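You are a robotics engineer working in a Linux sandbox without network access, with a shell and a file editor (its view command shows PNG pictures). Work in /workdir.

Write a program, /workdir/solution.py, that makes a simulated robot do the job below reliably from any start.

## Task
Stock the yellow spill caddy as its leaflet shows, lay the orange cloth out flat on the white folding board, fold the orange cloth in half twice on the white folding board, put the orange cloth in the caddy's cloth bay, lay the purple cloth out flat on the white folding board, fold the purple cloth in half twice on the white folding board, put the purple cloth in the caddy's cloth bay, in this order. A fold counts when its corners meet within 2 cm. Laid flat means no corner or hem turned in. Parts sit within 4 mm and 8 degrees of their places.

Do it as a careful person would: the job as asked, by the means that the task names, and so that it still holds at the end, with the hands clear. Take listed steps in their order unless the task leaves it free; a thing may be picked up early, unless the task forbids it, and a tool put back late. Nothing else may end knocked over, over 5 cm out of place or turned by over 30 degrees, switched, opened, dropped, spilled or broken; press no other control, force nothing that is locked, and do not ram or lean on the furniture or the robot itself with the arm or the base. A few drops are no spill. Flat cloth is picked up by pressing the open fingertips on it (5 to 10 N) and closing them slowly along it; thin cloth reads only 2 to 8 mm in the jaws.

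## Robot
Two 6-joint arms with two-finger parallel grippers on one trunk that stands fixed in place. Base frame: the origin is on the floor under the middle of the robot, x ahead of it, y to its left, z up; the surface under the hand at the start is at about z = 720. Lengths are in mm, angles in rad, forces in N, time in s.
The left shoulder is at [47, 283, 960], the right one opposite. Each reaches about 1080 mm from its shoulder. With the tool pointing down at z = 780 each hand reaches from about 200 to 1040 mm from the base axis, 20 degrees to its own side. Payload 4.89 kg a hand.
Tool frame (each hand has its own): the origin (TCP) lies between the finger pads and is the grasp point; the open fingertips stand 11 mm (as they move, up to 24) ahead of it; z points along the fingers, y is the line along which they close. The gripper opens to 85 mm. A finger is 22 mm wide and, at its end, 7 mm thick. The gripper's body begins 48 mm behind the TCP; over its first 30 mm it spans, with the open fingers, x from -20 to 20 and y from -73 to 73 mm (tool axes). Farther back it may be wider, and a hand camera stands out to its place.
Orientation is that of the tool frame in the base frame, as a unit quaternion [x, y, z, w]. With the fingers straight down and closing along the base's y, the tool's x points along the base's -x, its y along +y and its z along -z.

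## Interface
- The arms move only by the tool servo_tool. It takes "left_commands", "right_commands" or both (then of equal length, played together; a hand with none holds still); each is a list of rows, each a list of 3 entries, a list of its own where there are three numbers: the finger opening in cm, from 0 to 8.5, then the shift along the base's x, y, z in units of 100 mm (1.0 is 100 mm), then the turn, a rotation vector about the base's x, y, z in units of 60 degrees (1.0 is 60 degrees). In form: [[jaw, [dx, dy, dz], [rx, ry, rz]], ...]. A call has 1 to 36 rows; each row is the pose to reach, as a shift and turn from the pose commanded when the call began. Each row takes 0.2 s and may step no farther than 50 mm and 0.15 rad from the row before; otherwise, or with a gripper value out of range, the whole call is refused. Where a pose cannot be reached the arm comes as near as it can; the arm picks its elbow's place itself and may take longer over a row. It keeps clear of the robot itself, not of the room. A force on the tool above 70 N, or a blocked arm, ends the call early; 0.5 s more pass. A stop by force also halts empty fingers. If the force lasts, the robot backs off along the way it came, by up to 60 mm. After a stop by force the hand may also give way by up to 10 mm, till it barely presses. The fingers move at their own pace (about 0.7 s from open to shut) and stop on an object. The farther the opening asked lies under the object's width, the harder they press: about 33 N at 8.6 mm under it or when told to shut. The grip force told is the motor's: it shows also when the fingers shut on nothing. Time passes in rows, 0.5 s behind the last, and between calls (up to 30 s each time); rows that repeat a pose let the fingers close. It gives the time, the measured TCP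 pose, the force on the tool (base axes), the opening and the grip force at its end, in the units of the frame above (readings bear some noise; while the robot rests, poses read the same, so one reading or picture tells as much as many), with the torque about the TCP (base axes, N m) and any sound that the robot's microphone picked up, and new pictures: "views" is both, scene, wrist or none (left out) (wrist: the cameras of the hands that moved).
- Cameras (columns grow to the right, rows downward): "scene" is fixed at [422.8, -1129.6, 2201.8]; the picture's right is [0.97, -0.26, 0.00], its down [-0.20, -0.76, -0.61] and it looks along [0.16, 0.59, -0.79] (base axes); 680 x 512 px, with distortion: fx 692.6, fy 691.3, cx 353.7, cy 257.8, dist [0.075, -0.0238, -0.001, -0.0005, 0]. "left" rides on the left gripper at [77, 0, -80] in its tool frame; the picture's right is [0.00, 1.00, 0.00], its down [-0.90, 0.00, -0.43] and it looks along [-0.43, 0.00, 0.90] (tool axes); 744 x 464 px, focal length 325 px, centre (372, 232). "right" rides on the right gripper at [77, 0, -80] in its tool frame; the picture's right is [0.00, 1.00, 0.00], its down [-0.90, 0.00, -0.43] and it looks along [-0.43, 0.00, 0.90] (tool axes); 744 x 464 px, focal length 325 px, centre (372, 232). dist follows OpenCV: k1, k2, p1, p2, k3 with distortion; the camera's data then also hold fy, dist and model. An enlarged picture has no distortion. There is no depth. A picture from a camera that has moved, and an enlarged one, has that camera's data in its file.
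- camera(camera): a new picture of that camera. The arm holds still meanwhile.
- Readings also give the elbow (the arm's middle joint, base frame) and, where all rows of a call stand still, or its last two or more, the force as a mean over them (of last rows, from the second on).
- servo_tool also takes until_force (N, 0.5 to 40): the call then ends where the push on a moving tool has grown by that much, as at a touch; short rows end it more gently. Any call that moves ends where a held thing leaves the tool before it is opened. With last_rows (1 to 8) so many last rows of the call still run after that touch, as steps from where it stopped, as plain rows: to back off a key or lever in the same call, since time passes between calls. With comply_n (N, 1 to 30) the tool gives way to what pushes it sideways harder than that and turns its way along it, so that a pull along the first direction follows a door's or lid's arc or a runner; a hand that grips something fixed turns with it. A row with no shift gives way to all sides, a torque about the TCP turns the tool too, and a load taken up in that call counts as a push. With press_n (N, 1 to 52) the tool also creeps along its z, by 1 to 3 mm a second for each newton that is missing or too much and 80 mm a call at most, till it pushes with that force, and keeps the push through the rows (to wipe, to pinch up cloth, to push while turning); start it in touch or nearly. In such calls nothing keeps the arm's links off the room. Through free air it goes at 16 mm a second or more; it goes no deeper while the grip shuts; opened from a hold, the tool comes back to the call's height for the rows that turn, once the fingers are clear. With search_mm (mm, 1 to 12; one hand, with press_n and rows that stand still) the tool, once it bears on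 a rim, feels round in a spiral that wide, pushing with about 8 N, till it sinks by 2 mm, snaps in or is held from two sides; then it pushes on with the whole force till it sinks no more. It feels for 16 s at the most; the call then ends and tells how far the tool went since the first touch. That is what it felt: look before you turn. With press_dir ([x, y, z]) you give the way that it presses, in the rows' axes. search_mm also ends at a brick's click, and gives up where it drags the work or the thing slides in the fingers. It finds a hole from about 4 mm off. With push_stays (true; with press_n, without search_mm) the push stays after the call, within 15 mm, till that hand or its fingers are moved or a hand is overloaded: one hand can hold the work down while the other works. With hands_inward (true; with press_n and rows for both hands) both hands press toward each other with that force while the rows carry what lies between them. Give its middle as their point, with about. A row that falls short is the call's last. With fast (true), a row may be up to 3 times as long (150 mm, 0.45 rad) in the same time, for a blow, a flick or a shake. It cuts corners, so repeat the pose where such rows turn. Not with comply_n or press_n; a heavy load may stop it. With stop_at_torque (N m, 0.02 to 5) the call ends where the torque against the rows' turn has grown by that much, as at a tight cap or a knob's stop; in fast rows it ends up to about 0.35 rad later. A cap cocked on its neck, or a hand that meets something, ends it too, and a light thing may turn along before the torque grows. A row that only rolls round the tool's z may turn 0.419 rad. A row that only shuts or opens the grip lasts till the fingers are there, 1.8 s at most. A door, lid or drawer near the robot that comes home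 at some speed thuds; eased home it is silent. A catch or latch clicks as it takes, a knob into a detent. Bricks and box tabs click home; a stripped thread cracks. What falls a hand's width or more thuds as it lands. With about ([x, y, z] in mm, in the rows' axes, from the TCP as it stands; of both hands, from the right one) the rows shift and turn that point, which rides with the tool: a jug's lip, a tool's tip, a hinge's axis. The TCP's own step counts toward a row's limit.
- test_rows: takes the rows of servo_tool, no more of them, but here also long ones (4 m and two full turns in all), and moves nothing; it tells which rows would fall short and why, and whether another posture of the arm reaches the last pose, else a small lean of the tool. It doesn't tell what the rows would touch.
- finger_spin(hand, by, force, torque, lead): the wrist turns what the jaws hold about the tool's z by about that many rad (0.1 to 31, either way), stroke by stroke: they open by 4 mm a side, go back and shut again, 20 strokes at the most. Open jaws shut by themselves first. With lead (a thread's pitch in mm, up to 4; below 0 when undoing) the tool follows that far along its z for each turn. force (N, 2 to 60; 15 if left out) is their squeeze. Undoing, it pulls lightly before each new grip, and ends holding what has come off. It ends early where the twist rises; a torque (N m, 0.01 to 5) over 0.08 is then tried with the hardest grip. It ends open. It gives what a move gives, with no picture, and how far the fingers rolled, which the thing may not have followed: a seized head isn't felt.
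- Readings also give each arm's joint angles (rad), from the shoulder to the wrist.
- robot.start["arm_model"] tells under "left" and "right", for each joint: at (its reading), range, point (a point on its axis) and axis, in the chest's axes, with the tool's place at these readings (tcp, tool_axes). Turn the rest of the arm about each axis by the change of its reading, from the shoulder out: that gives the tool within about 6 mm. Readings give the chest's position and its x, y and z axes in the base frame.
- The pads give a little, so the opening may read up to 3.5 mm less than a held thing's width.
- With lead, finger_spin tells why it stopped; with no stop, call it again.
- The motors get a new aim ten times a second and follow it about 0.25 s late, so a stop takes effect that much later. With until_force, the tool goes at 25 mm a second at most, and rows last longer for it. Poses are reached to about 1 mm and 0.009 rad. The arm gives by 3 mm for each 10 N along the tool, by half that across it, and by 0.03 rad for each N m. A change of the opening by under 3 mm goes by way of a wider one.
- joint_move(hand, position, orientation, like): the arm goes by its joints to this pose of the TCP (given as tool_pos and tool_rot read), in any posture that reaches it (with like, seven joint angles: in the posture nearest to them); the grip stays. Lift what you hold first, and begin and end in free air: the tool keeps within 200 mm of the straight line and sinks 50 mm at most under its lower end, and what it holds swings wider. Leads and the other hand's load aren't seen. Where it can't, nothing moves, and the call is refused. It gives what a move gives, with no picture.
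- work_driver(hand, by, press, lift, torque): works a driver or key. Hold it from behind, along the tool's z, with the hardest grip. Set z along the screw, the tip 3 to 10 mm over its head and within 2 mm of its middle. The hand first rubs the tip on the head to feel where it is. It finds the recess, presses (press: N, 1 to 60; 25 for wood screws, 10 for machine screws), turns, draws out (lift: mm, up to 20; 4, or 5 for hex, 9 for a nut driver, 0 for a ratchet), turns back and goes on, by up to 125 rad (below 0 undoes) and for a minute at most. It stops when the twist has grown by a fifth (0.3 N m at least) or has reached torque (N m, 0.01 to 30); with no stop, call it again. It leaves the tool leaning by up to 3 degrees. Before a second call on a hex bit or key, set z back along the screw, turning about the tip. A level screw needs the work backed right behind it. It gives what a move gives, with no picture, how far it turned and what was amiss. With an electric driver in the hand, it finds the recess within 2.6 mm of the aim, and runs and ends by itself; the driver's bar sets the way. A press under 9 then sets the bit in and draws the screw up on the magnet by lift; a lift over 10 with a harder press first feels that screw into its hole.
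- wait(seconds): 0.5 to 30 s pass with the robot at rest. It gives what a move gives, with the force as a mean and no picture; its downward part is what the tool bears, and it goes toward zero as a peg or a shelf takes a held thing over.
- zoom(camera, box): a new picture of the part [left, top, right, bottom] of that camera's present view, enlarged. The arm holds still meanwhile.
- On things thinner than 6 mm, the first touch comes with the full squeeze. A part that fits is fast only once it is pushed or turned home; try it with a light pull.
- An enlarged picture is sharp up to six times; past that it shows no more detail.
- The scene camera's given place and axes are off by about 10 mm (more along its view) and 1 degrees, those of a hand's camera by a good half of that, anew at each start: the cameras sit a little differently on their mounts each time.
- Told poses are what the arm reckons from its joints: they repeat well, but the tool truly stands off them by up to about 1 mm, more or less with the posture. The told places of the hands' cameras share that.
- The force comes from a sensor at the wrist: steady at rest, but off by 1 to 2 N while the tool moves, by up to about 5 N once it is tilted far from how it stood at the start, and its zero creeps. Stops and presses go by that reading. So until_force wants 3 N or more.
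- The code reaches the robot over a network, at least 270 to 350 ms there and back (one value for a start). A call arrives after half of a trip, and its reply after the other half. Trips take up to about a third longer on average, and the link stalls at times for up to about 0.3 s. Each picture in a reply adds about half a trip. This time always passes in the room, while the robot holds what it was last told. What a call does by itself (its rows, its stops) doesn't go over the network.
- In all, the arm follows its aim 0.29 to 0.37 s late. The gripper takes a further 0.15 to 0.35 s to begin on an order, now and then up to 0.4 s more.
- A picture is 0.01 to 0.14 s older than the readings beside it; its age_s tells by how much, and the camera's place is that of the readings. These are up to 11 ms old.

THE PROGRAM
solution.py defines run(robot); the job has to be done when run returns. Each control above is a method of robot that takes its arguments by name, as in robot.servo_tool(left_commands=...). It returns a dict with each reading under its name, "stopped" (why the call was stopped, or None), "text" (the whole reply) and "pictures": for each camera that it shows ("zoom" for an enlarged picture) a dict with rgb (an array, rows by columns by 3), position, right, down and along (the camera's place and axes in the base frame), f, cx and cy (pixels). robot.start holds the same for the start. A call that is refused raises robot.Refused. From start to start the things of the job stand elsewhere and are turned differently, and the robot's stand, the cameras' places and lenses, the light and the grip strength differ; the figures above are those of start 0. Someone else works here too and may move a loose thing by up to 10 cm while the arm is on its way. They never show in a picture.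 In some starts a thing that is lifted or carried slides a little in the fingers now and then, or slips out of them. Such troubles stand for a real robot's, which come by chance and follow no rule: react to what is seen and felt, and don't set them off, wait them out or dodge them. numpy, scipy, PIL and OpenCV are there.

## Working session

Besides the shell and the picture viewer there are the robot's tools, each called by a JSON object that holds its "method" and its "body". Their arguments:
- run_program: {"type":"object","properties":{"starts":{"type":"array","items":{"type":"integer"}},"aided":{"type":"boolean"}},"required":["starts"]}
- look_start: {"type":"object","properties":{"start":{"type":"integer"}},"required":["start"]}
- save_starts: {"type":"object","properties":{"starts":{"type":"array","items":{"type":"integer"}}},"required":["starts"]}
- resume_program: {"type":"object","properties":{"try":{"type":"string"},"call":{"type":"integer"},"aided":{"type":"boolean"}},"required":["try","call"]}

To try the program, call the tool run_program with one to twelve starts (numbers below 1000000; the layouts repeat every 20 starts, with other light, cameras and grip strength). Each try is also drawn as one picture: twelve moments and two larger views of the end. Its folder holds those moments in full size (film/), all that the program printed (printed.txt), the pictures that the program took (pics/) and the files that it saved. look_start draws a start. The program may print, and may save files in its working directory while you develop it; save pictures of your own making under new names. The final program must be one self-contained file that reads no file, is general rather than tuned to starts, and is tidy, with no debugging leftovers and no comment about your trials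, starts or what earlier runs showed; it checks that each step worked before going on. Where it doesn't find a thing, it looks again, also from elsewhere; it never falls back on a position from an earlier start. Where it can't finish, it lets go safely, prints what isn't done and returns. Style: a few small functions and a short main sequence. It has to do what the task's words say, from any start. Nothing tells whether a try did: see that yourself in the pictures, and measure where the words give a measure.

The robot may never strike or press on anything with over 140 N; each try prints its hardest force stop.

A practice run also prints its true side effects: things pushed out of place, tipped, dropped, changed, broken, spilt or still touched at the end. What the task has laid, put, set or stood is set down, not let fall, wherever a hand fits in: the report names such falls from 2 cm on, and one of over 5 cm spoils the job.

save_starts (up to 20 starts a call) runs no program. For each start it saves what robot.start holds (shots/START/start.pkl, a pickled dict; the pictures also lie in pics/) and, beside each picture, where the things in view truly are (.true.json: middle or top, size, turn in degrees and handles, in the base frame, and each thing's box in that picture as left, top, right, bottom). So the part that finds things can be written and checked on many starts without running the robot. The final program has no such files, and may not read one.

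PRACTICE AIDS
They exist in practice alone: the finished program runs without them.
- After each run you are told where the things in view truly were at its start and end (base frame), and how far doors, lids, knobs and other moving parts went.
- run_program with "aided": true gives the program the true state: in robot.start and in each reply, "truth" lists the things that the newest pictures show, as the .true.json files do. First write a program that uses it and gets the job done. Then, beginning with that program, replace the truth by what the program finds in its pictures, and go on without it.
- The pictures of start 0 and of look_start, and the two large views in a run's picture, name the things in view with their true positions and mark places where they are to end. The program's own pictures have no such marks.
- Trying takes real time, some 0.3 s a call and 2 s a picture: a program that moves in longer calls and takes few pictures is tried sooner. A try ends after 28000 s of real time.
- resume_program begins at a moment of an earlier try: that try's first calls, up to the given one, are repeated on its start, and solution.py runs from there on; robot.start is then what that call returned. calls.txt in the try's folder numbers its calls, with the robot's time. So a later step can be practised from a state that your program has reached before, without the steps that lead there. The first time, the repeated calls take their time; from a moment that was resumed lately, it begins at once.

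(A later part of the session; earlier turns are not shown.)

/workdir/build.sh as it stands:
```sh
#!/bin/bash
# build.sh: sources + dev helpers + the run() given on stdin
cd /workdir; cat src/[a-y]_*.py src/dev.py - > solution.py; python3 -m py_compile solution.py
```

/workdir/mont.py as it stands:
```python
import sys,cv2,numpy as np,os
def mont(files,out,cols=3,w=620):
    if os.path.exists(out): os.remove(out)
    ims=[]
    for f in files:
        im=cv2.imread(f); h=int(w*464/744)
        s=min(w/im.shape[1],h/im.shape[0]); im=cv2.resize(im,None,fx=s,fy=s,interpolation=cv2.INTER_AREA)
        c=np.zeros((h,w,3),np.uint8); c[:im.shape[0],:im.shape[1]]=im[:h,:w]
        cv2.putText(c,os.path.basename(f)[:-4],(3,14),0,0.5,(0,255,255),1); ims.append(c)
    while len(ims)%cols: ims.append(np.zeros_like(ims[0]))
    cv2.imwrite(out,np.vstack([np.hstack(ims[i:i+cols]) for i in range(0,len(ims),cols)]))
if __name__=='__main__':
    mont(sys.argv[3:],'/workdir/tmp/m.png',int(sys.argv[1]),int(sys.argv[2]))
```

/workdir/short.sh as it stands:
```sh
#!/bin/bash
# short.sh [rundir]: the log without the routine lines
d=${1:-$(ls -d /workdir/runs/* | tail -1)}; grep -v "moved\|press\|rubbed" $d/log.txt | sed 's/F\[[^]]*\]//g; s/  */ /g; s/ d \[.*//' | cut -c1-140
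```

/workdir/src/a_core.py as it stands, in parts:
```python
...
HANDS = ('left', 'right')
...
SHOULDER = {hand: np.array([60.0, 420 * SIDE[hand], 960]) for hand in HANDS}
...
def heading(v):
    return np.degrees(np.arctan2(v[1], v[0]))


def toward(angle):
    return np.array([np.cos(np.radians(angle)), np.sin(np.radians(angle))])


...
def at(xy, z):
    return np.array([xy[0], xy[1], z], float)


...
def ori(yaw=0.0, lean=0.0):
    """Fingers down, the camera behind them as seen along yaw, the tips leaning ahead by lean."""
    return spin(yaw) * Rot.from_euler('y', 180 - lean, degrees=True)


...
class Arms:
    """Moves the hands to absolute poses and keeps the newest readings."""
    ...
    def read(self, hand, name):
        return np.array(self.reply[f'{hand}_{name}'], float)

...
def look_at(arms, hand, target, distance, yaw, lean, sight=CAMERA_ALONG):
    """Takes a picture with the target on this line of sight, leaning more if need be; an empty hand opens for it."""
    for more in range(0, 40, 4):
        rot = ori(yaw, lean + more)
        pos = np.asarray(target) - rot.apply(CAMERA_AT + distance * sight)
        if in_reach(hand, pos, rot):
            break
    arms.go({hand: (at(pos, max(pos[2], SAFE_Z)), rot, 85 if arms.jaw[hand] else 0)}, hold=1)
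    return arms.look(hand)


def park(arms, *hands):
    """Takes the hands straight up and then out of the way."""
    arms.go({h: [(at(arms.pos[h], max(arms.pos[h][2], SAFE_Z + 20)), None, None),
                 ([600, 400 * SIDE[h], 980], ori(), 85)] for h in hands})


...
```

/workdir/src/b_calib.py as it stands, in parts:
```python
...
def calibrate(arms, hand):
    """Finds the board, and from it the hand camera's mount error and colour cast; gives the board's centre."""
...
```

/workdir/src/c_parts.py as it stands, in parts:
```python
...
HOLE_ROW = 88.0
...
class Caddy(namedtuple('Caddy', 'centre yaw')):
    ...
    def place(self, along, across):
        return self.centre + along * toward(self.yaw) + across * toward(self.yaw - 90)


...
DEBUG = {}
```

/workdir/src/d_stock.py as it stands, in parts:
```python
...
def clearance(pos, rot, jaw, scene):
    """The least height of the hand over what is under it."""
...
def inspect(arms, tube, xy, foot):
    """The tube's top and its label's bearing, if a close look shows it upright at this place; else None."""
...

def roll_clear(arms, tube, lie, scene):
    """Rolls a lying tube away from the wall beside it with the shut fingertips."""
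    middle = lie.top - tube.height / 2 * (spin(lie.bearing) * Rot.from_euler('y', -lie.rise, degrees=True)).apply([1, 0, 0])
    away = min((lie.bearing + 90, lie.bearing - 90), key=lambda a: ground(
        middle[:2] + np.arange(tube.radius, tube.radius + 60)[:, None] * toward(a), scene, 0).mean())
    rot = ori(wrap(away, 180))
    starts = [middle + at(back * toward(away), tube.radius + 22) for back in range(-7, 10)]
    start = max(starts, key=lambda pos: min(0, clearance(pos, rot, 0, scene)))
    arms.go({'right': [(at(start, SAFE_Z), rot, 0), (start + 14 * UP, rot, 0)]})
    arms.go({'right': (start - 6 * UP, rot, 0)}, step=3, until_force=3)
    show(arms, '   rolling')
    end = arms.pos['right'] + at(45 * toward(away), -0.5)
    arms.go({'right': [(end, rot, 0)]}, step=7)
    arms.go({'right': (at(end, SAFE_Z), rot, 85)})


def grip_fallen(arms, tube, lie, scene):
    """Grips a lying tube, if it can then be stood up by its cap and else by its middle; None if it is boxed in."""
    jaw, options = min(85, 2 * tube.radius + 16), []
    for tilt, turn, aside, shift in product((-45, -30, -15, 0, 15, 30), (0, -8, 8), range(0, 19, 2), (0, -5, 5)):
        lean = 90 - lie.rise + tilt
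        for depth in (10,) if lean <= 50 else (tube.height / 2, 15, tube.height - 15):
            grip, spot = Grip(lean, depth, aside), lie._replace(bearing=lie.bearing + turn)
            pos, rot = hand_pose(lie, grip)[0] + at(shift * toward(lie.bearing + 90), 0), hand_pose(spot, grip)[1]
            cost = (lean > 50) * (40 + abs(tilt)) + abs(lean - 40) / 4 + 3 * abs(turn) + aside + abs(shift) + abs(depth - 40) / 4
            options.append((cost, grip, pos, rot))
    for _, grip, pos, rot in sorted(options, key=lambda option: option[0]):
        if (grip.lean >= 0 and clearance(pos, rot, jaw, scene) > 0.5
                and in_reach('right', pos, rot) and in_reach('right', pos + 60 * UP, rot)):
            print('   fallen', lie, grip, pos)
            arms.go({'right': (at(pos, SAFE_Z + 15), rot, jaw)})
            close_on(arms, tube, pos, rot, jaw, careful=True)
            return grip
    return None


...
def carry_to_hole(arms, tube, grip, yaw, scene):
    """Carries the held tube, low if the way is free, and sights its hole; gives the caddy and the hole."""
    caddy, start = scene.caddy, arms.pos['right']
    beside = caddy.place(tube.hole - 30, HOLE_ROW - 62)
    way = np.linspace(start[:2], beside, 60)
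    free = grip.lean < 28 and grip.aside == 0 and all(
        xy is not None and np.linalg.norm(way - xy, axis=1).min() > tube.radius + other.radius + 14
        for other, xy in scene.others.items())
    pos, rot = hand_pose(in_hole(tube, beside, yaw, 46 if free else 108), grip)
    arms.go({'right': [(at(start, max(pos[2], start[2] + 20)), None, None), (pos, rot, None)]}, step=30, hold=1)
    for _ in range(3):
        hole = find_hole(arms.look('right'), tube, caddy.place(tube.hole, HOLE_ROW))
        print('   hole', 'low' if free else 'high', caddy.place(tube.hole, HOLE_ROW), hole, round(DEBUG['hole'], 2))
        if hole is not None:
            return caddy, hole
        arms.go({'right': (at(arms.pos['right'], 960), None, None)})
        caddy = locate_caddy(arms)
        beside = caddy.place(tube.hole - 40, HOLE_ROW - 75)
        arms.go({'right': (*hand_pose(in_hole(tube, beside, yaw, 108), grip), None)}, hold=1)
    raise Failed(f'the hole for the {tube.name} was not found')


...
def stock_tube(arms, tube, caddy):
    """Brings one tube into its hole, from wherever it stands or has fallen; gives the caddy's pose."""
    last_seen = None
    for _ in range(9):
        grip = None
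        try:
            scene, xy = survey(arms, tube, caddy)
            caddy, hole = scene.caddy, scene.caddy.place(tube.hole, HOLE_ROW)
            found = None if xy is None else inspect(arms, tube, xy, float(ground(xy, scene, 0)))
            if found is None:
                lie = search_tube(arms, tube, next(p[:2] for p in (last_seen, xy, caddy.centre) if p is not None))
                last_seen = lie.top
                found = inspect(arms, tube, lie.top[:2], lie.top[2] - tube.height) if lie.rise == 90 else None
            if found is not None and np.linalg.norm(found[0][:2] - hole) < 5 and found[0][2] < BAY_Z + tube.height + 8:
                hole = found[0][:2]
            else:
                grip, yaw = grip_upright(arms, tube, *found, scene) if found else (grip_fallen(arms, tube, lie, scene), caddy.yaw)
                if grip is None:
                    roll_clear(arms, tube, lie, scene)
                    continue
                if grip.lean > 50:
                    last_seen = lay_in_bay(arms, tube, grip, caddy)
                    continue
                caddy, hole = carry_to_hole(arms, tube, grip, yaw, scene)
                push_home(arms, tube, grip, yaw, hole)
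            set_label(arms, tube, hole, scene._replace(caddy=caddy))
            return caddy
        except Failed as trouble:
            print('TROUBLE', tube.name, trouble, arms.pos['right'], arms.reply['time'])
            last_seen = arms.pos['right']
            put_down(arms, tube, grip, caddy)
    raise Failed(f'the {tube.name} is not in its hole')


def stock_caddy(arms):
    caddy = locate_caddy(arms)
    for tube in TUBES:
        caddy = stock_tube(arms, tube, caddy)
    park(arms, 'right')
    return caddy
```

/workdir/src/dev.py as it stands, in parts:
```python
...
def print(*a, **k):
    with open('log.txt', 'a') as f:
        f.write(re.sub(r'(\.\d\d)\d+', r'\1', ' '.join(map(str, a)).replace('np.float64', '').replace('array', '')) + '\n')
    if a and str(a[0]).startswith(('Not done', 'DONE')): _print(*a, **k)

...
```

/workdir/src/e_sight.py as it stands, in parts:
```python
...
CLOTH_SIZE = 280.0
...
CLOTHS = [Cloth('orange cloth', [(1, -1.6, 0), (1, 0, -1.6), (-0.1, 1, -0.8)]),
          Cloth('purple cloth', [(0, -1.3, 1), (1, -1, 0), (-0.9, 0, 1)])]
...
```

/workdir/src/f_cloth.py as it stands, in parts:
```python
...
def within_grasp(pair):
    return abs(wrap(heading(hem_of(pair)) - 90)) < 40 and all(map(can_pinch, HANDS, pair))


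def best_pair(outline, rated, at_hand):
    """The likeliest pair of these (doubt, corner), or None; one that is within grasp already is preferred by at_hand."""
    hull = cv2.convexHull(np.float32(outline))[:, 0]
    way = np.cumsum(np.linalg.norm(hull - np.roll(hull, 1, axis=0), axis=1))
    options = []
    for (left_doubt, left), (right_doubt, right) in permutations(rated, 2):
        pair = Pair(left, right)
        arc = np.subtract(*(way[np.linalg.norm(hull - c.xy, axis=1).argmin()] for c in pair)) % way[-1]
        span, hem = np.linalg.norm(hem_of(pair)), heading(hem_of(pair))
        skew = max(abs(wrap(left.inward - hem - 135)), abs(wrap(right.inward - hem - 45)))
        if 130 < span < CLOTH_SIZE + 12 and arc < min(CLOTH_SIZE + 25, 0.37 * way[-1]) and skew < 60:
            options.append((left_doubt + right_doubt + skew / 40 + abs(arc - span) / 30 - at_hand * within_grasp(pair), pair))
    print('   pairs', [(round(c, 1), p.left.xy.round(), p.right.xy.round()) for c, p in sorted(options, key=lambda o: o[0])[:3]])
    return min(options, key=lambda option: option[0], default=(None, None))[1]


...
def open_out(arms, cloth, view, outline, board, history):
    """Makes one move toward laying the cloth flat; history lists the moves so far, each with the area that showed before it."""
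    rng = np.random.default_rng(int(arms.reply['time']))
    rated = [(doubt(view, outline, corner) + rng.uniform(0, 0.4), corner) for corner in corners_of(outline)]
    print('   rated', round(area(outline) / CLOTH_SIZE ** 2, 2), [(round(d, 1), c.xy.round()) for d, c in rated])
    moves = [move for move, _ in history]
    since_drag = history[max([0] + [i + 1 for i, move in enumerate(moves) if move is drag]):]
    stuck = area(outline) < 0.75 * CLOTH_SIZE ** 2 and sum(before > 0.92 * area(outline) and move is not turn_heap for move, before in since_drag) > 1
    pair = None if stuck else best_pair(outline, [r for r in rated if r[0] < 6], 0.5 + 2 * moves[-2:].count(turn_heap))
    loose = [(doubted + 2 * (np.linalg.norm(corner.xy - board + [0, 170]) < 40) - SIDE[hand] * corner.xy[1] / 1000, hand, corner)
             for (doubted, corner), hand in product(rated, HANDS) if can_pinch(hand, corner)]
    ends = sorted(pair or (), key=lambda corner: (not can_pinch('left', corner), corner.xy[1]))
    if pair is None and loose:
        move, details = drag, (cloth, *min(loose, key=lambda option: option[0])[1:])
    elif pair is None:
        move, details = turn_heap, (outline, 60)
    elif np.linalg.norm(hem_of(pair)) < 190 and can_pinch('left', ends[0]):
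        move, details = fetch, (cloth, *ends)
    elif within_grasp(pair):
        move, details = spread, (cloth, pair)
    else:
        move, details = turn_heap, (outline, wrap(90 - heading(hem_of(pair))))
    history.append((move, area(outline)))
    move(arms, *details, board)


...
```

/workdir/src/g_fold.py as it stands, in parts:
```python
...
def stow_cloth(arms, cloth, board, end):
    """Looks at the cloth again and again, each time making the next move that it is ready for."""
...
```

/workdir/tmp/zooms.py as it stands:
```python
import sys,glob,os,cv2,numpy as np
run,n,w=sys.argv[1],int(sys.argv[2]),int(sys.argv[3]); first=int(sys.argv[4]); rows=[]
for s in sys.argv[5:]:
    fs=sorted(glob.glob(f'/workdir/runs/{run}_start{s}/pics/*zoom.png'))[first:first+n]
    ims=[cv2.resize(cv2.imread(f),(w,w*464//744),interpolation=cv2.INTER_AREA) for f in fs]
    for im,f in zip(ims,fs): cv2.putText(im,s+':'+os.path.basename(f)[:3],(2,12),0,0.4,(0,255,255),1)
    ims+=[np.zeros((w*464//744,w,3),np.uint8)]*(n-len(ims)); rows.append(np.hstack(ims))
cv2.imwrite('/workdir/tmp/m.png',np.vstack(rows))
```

```bash
cd /workdir; ./short.sh; python3 tmp/zooms.py 068 4 480 0 37
```

```text
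 true [[806, 379, 721], [553, 315, 707], [653, 125, 730], [747, 199, 724]] open 0.59 top 770.0
== seen 0 orange open 0.59 top 770.0 [120 189 216 227 261 297]
 flat? 0.54 [120.6 215.5 257.1 210.6] 38.1 [(78, (0.2)), (104, (1.5)), (78, (1.0)), (96, (2.5))]
 rated 0.55 [((1.7), ([654., 127.])), ((2.4), ([768., 165.])), ((1.0), ([804., 378.])), ((1.8), ([555., 313.]))]
 pairs [((3.6), ([804., 378.]), ([768., 165.])), ((3.9), ([555., 313.]), ([804., 378.])), ((4.0), ([654., 127.]), ([555., 313.]))]
 TURN 10
 slid t=98.5 l [688 30 740] w72.0 g1; 
 slid t=100.9 l [760 30 740] w72.4 g1; 
 slid t=102.4 l [760 30 740] w72.0 g1; 
 true [[860, 190, 724], [588, 158, 721], [645, -113, 733], [825, -21, 725]] open 0.89 top 745.0
== seen 0 orange open 0.89 top 745.0 [202 214 274 277 297 372]
 flat? 0.84 [231.9 228.5 272.2 274.9] 22.5 [(85, (0.4)), (113, (3.6)), (78, (1.5)), (80, (2.5))]
 rated 0.84 [((3.4), ([869., -40.])), ((1.2), ([858., 189.])), ((1.4), ([588., 158.])), ((0.6), ([ 648., -111.]))]
 pairs [((2.2), ([ 648., -111.]), ([588., 158.])), ((2.5), ([858., 189.]), ([869., -40.])), ((2.7), ([588., 158.]), ([858., 189.]))]
 TURN 167
 slid t=118.2 l [732 30 741] w72.0 g0; 
 slid t=119.9 l [761 30 740] w72.4 g1; 
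 slid t=126.3 l [759 30 740] w72.4 g0; 
 true [[571, 30, 718], [775, -158, 723], [939, 63, 733], [713, 108, 725]] open 0.84 top 752.0
== seen 0 orange open 0.84 top 752.0 [162 231 273 275 277 370]
 flat? 0.78 [272.5 274.2 259.3 156.4] 32.9 [(86, (6.2)), (80, (2.4)), (82, (1.0)), (120, (2.9))]
 rated 0.78 [((1.3), ([ 774., -157.])), ((0.7), ([936., 64.])), ((3.8), ([690., 147.])), ((2.7), ([581., 35.]))]
 pairs [((-2.2), ([936., 64.]), ([ 774., -157.])), ((4.3), ([ 774., -157.]), ([581., 35.])), ((5.2), ([690., 147.]), ([936., 64.]))]
 close look [935.9 64.3] [(([935.7, 64.2]), -163, 87, (0.6))]
 close look [ 774.1 -157. ] [(([ 774.2, -158.4]), 93, 79, (1.4))]
 pinched t=156.3 l [900 47 750] w2.4 g26; r [ 779 -120 750] w2.4 g26; 
 SPREAD far
FAILED time cap
 true [[659, -133, 724], [933, -102, 725], [923, 164, 738], [654, 148, 724]] open 0.98 top 738.0
```

View /workdir/tmp/m.png

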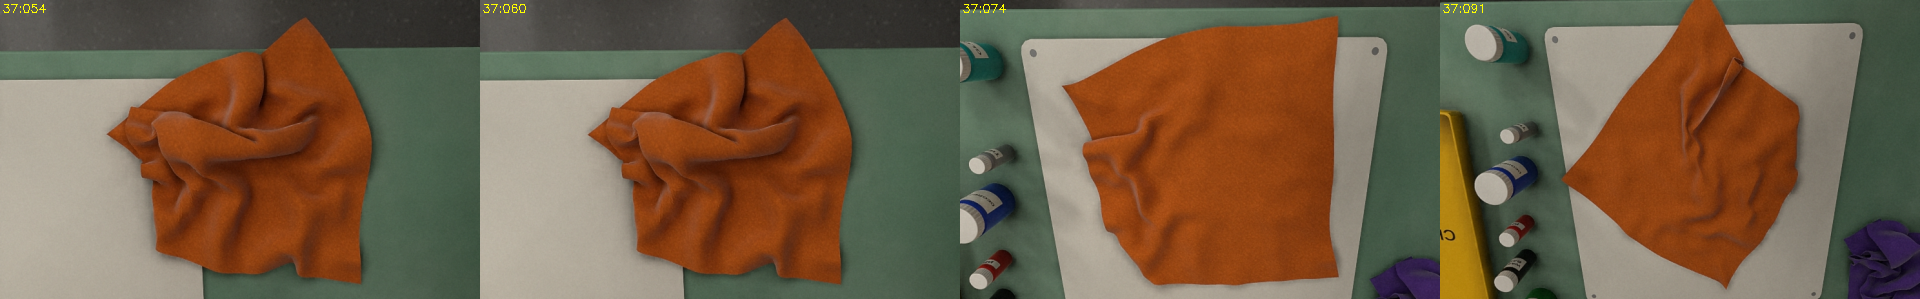

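```bash
cd /workdir && ./short.sh runs/053_start30 | head -40; echo; ./short.sh runs/053_start24 | head -70
```

```text
CAL [784.6 30.6] {'left': ([ 3.1, -2.2, 0.3, -0.8, 0.2, 0.2]), 'right': ([ 2.5, 3.9, 0.4, 0.3, -0.2, -0.6])} {'left': ([1., 1., 1.], dtype=f
 survey Caddy(centre=([ 861.6, -394.5]), yaw=(3.39)) 0.66 [([ 975.6, -210.3]), ([ 744.6, -196.4]), ([ 629.4, -260.1]), ([ 862.6, -201.1]), (
 inspect [ 976. -210.5] 0.96
 upright [ 976.4 -211. ] label -95 yaws 0 9 Grip(lean=16, depth=8, aside=0) 8
 gripped t=70.3 r [ 977 -211 818] w46.8 g30; 
 hole low [ 997.1 -474.6] [ 996.8 -476.1] 0.95
 down 0.4 t=79.7 r [ 997 -476 821] w46.8 g30; stopped in row 12 (right hand): the force on the tool changed by as much as was asked; the com
 inspect [ 996.7 -476.1] 0.97
 label off -2 [-0.1 0. ]
 survey Caddy(centre=([ 861.5, -395. ]), yaw=(3.39)) 0.66 [([ 744.5, -196.7]), ([ 629.3, -260.5]), ([ 862.7, -201.5]), ([ 803. , -192.4]), (
 inspect [ 744.2 -196.9] 0.99
 upright [ 744.4 -196.8] label -65 yaws 0 -21 Grip(lean=0, depth=8, aside=0) 0
 gripped t=104.0 r [ 744 -197 807] w37.6 g31; 
 hole low [ 930.3 -479.1] None 0.42
 hole low [ 929.7 -480.4] None 0.46
 hole low [ 929.2 -480.3] None 0.45
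TROUBLE degreaser bottle the hole for the degreaser bottle was not found [ 884.5 -408.3 918.5] 138.9
 survey Caddy(centre=([ 861.6, -394.7]), yaw=(3.39)) 0.7 [([ 860.3, -366.3]), ([ 629.5, -260.4]), ([ 862.6, -201.5]), ([ 802.9, -192.3]), ([
 inspect [ 859.8 -364. ] 0.97
 upright [ 859.5 -363.3] label -62 yaws 0 -24 Grip(lean=0, depth=8, aside=0) 0
 gripped t=165.7 r [ 860 -364 811] w37.6 g31; 
 hole low [ 930.4 -478.7] None 0.4
 hole low [ 929.3 -480.5] None 0.41
 hole low [ 929.3 -480.2] None 0.43
TROUBLE degreaser bottle the hole for the degreaser bottle was not found [ 884.7 -407.6 918.4] 199.7
 survey Caddy(centre=([ 861.4, -394.9]), yaw=(3.39)) 0.68 [([ 859.3, -366.6]), ([ 629.3, -260.4]), ([ 862.5, -201.5]), ([ 802.9, -192.3]), (
 inspect [ 859.1 -363.9] 0.98
 upright [ 858.7 -363.7] label -59 yaws 0 -28 Grip(lean=0, depth=8, aside=0) 0
 gripped t=226.7 r [ 859 -364 811] w37.6 g31; 
 hole low [ 930.2 -478.9] None 0.33
 hole low [ 929.5 -480.4] None 0.35
 hole low [ 929.3 -480.6] None 0.36
TROUBLE degreaser bottle the hole for the degreaser bottle was not found [ 885.5 -408. 919.1] 259.4
 survey Caddy(centre=([ 861.5, -394.8]), yaw=(3.39)) 0.68 [([ 860.5, -366.6]), ([ 629.5, -260.4]), ([ 862.8, -201.4]), ([ 803.2, -192.4]), (
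 inspect [ 859.9 -364.5] 0.98
 upright [ 859.6 -363.7] label -56 yaws 0 -31 Grip(lean=0, depth=8, aside=0) 0
 gripped t=286.9 r [ 860 -363 811] w38.0 g31; 
 hole low [ 930.3 -478.9] None 0.19
 hole low [ 929.3 -480.4] None 0.32
 hole low [ 929.2 -480.6] None 0.34

CAL [783.5 29.7] {'left': ([ 5.6, -8.8, -11. , 0.3, -0.3, 0.2]), 'right': ([-0.5, -1.5, 10. , -0.1, 0.2, 0.3])} {'left': ([1.2, 1.2, 1.2], d
 survey Caddy(centre=([ 889.1, -395. ]), yaw=(2.19)) 0.62 [([ 982.9, -195.1]), ([ 761.7, -210.6]), ([ 669. , -271.6]), ([ 908.4, -227.2]), (
 inspect [ 980.9 -189.3] 0.9
 search [ 982.9 -195.1] 0.74 [ 984.6 -196.2 720. 225.4 89.4]
 closer 0.78 [ 984.7 -195.7 720. 125.9 89.6]
 inspect [ 980.6 -188.9] 0.88
 rolling t=92.9 r [ 943 -203 811] w0.0 g23; 
 survey Caddy(centre=([ 889.1, -394.8]), yaw=(2.19)) 0.63 [([ 982.9, -195.2]), ([ 761.8, -210.7]), ([ 669.1, -271.5]), None, None, ([ 652. ,
 inspect [ 981. -189.] 0.89
 search [ 984.7 -195.7] 0.77 [ 984.2 -195.8 720. -64.2 90. ]
 closer 0.78 [ 984.1 -195.5 720. 126. 90. ]
 inspect [ 980.5 -188.3] 0.88
 rolling t=139.6 r [ 943 -203 811] w0.0 g36; 
 survey Caddy(centre=([ 889.1, -395.1]), yaw=(2.19)) 0.62 [([ 982.9, -195.3]), ([ 761.7, -210.8]), ([ 668.9, -271.6]), None, None, ([ 651.8,
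 inspect [ 981.4 -189.8] 0.91
 search [ 984.1 -195.5] 0.77 [ 984. -196. 720. 57.2 90. ]
 closer 0.78 [ 984.3 -195.4 720. 13.5 89.8]
 inspect [ 981.2 -189.5] 0.9
 fallen Lie(top=([ 984.3, -195.4, 825. ]), bearing=(13.50), rise=(90.0)) Grip(lean=(30.0), depth=10, aside=0) [ 984.3 -195.4 815. ]
 gripped t=187.2 r [ 985 -195 815] w46.4 g44; 
 hole high [1022.8 -478. ] [1022.6 -477.6] 0.94
 down 0.3 t=197.2 r [1023 -478 819] w46.4 g44; stopped in row 12 (right hand): the force on the tool changed by as much as was asked; the co
 inspect [1022.3 -475.7] 0.95
 label off 26 [-0.2 1.9]
 upright [1021.3 -476.8] label -113 yaws -15 11 Grip(lean=20, depth=8, aside=0) 12
 gripped t=213.6 r [1022 -477 821] w46.7 g44; 
 inspect [1023.6 -475.9] 0.97
 label off 1 [1. 1.7]
 survey Caddy(centre=([ 888.8, -395. ]), yaw=(2.19)) 0.63 [([ 761.5, -210.7]), ([ 668.7, -271.6]), None, None, ([ 651.8, -217.8])]
 inspect [ 761.5 -210.3] 0.99
 upright [ 761.3 -210.8] label -120 yaws -10 22 Grip(lean=4, depth=8, aside=0) 3
 gripped t=241.2 r [ 762 -211 807] w38.1 g45; 
 hole high [ 955.9 -480.5] [ 956.3 -480.6] 0.96
 down -0.1 t=251.3 r [ 957 -480 811] w38.1 g45; stopped in row 12 (right hand): the force on the tool changed by as much as was asked; the c
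 inspect [ 956.1 -479.2] 0.95
 label off 0 [-0.2 1.4]
 survey Caddy(centre=([ 888.9, -395. ]), yaw=(2.19)) 0.59 [([ 668.9, -271.6]), None, None, ([ 651.9, -217.6])]
 inspect [ 669.5 -270.8] 0.98
 upright [ 668.3 -271.4] label -101 yaws 0 13 Grip(lean=0, depth=8, aside=0) 0
 gripped t=275.5 r [ 668 -271 797] w31.7 g44; 
TROUBLE glove tube a move was stopped (stopped in row 13 (right hand): the held thing left the tool; the commanded pose is now the measured 
 survey Caddy(centre=([ 888.6, -394.5]), yaw=(1.79)) 0.62 [None, None, None, ([ 651.6, -217.9])]
 search [ 823.5 -389.2] 0.9 [ 788.6 -316.3 720. 3.8 -7.3]
 closer 0.83 [ 789. -316.4 723.2 2.6 -1.5]
 fallen Lie(top=([ 831.5, -314.4, 739.2]), bearing=(2.64), rise=(0.0)) Grip(lean=(90.0), depth=42.5, aside=8) [ 789.2 -321.4 747.2]
 gripped t=318.6 r [ 790 -322 748] w31.7 g46; 
 survey Caddy(centre=([ 889., -395.]), yaw=(2.19)) 0.59 [None, None, ([ 811.6, -322.8]), ([ 651.6, -218. ])]
 search [ 810.2 -344.7] 0.89 [ 845.8 -364.3 720.1 152.2 -1.5]
 closer 0.85 [ 844.7 -364.2 722.6 152.9 0.2]
 fallen Lie(top=([ 806.8, -344.9, 738.6]), bearing=(152.91), rise=(0.0)) Grip(lean=(45.0), depth=10, aside=10) [ 815.7 -349.4 748.6]
 gripped t=376.4 r [ 816 -350 749] w31.7 g45; 
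 hole high [ 896.4 -482.7] [ 894.8 -481.7] 0.97
 down 2.7 t=389.2 r [ 886 -482 802] w31.7 g44; stopped in row 12 (right hand): the force on the tool changed by as much as was asked; the co
 inspect [ 896.1 -480.9] 0.92
 label off 7 [1.3 0.8]
 upright [ 895. -482.] label -95 yaws 0 7 Grip(lean=0, depth=8, aside=0) 0
 gripped t=406.3 r [ 895 -482 802] w31.7 g44; 
 inspect [ 896.3 -481. ] 0.91
 label off 1 [1.5 0.7]
 survey Caddy(centre=([ 889.2, -394.7]), yaw=(2.19)) 0.57 [None, None, ([ 652. , -217.7])]
 search [ 889.2 -394.7] 0.39 [ 945.4 -475.6 722.7 -22.5 -66.6]
 closer 0.3 [ 953.6 -479.4 734.2 -59.4 74. ]
 search [800, -280] 0.83 [ 869.3 -220.2 720. -168.2 0.2]
 closer 0.8 [ 868.7 -220.1 720. -167.1 -0. ]
 fallen Lie(top=([ 827.3, -229.6, 733. ]), bearing=(-167.14), rise=(0.0)) Grip(lean=(45.0), depth=10, aside=14) [ 837. -227.4 747. ]
TROUBLE waste bag tube the fingers met something at the waste bag tube [ 837.4 -228. 762.2] 470.7
 survey Caddy(centre=([ 889.3, -394.7]), yaw=(2.19)) 0.57 [None, None, ([ 652.2, -217.6])]
 search [ 837.4 -228. ] 0.87 [ 869.3 -219.9 720. -168. -0.3]
 closer 0.79 [ 868.8 -220.2 720. -166.7 0.1]
 fallen Lie(top=([ 827.4, -230. , 733. ]), bearing=(-166.69), rise=(0.0)) Grip(lean=(45.0), depth=10, aside=14) [ 837.2 -227.7 747. ]
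```

```bash
cd /workdir && ls runs/053_start24/pics/*.png | xargs -n1 basename | head -22 | tr '\n' ' '; echo; ls runs/053_start30/pics/*.png | xargs -n1 basename | head -28 | tr '\n' ' '
```

```text
000_left.png 000_right.png 000_scene.png 004_left.png 006_left.png 009_left.png 011_left.png 014_left.png 018_right.png 020_right.png 023_right.png 025_right.png 028_right.png 032_right.png 034_right.png 037_right.png 040_right.png 042_right.png 045_right.png 047_right.png 050_right.png 052_right.png 
000_left.png 000_right.png 000_scene.png 004_left.png 006_left.png 009_left.png 011_left.png 014_left.png 018_right.png 020_right.png 023_right.png 025_right.png 028_right.png 032_right.png 034_right.png 037_right.png 040_right.png 046_right.png 055_right.png 057_right.png 060_right.png 062_right.png 069_right.png 072_right.png 075_right.png 078_right.png 081_right.png 084_right.png xargs: basename: terminated by signal 13
xargs: basename: terminated by signal 13
```

```bash
cd /workdir && a=runs/053_start24/pics; b=runs/053_start30/pics; python3 mont.py 3 640 $a/034_right.png $a/037_right.png $a/047_right.png $b/069_right.png $b/075_right.png $(ls $a/*_right.png | sed -n '75p')
```

```text
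(no output)
```

View /workdir/tmp/m.png

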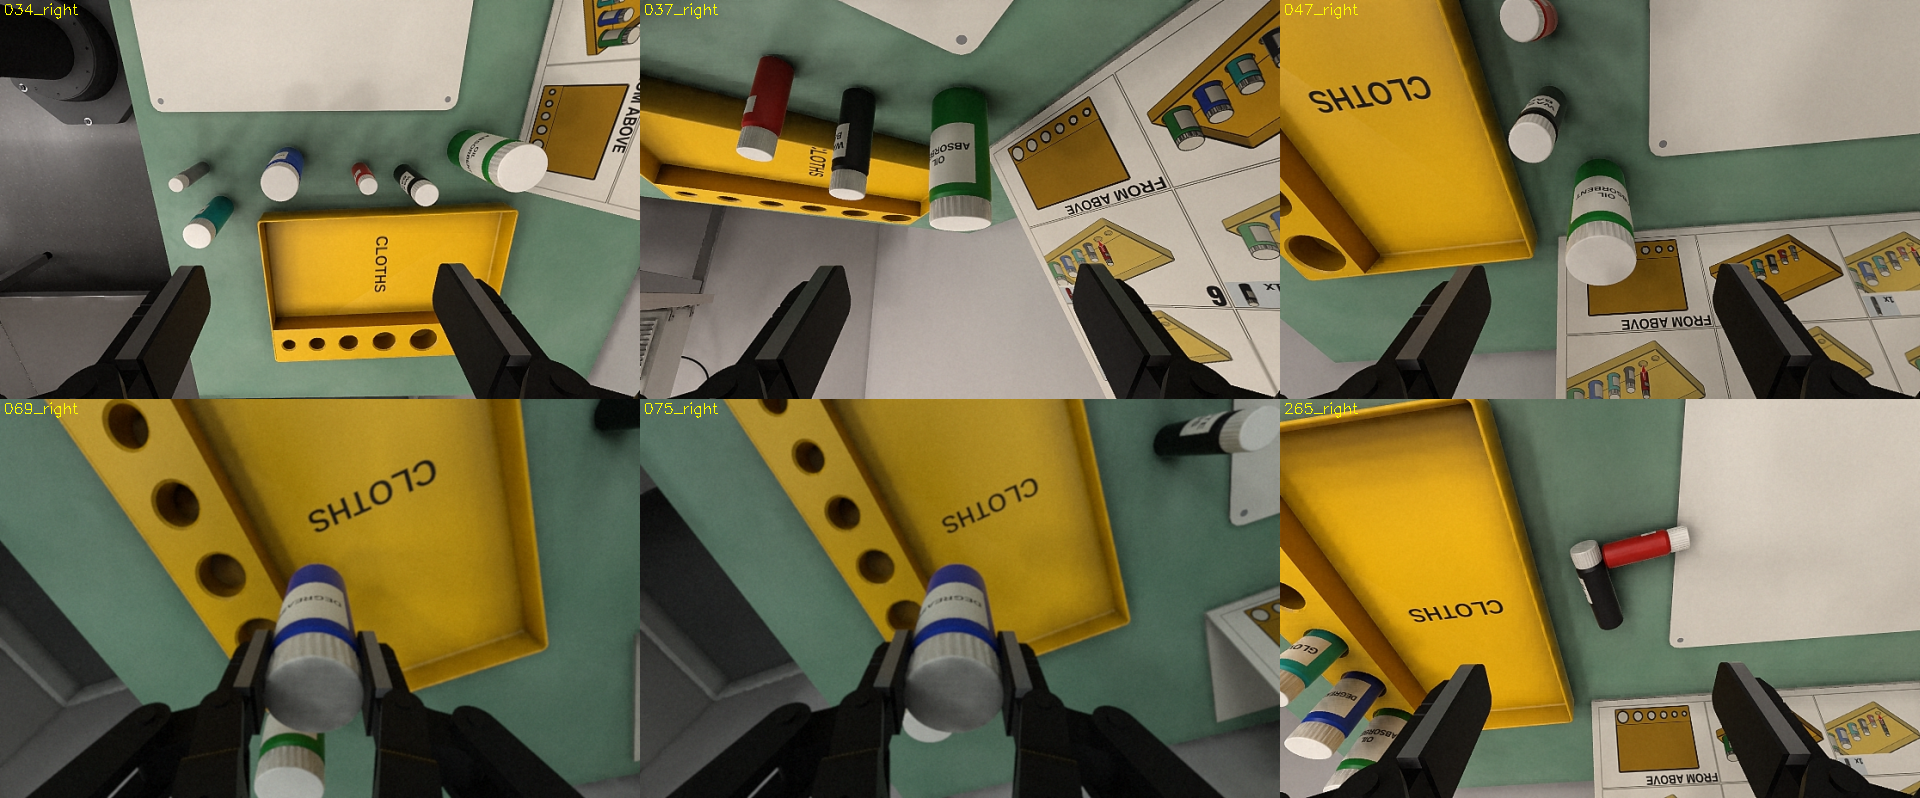

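```bash
cd /workdir && python3 - <<'E'
p='src/a_core.py'; s=open(p).read()
s=s.replace('''    """Takes a picture with the target on this line of sight, leaning more if need be; an empty hand opens for it."""
    for more in range(0, 40, 4):
        rot = ori(yaw, lean + more)
''','''    """Takes a picture with the target on this line of sight, leaning outward if need be; an empty hand opens for it."""
    hinge = at(toward(heading(target - SHOULDER[hand]) - 90), 0)
    for more in range(0, 40, 4):
        rot = Rot.from_rotvec(more * hinge, degrees=True) * ori(yaw, lean)
''')
open(p,'w').write(s)
p='src/d_stock.py'; s=open(p).read()
s=s.replace("beside = caddy.place(tube.hole - 30, HOLE_ROW - 62)","beside = caddy.place(tube.hole, HOLE_ROW) + 70 * toward(yaw + 112)")
s=s.replace('''    for _ in range(3):
        hole = find_hole''','''    for bearing in (112, 135, 95):
        hole = find_hole''')
s=s.replace("beside = caddy.place(tube.hole - 40, HOLE_ROW - 75)","beside = caddy.place(tube.hole, HOLE_ROW) + 88 * toward(yaw + bearing)")
s=s.replace('''def grip_fallen(arms, tube, lie, scene):
    """Grips a lying tube, if it can then be stood up by its cap and else by its middle; None if it is boxed in."""''','''def grip_fallen(arms, tube, lie, scene, mishaps):
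    """Grips a lying tube away from the last mishaps, by its cap if it can then be stood up and else by its middle; None if it is boxed in."""''')
s=s.replace('''        if (grip.lean >= 0 and clearance(pos, rot, jaw, scene) > 0.5
''','''        if (grip.lean >= 0 and all(np.linalg.norm(pos[:2] - xy) > 18 for xy in mishaps[-3:]) and clearance(pos, rot, jaw, scene) > 0.5
''')
s=s.replace('''    last_seen = None
    for _ in range(9):''','''    last_seen, mishaps = None, []
    for _ in range(12):''')
s=s.replace('''                found = inspect(arms, tube, lie.top[:2], lie.top[2] - tube.height) if lie.rise == 90 else None
''','''                if lie.rise == 90:
                    found = inspect(arms, tube, lie.top[:2], lie.top[2] - tube.height) or (lie.top, caddy.yaw + 180)
''')
s=s.replace("grip_fallen(arms, tube, lie, scene), caddy.yaw)","grip_fallen(arms, tube, lie, scene, mishaps), caddy.yaw)")
s=s.replace('''            last_seen = arms.pos['right']
''','''            last_seen = arms.pos['right']
            mishaps.append(last_seen[:2])
''')
s=s.replace('''                    roll_clear(arms, tube, lie, scene)
''','''                    roll_clear(arms, tube, lie, scene)
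                    mishaps.clear()
''')
open(p,'w').write(s)
p='src/f_cloth.py'; s=open(p).read()
s=s.replace("options.append((left_doubt + right_doubt + skew / 40 + abs(arc - span) / 30 - at_hand * within_grasp(pair), pair))",
"""misfit = skew / 40 + abs(arc - span) / 30 + abs(CLOTH_SIZE - 8 - span) / 70
            options.append((left_doubt + right_doubt + misfit - at_hand * within_grasp(pair), pair))""")
s=s.replace("""    if pair is None and loose:""","""    if DEBUG.get('variant') and not history:
        move, details = turn_heap, (outline, 0)
    elif pair is None and loose:""")
open(p,'w').write(s)
E
cat > tmp/full.py <<'E'

def run(robot):
    arms = Arms(robot); DEBUG.update(cap=1000, variant=int(abs(arms.pos['left'][0]) * 10) % 2)
    try:
        park(arms, *HANDS)
        board = np.mean([calibrate(arms, hand) for hand in HANDS], axis=0)
        print('VARIANT', DEBUG['variant']); print('CAL', board, arms.mount, arms.gain)
        caddy = stock_caddy(arms)
        print('CADDY', caddy, arms.reply['time'])
        for cloth, end in zip(CLOTHS, (1, -1)):
            DEBUG['cloth'] = cloth.name; DEBUG.pop('true', None)
            stow_cloth(arms, cloth, board, end)
            print('DONE', cloth.name, arms.reply['time'])
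    except (Failed, robot.Refused) as trouble:
        print('Not done:', trouble)
    park(arms, *HANDS)
E
./build.sh < tmp/full.py && python3 smoke.py; tail -3 tmp/log.txt; python3 mont.py 2 640 $(ls runs/068_start37/pics/*.png | tail -2)
```

```text
DONE orange cloth 186.29999999999995
DONE purple cloth 299.99999999999994
smoke ok 304 []
   peek in
   rectangle? [138. 138. 138. 138.] 0.0 0.97
DONE purple cloth 299.99
```

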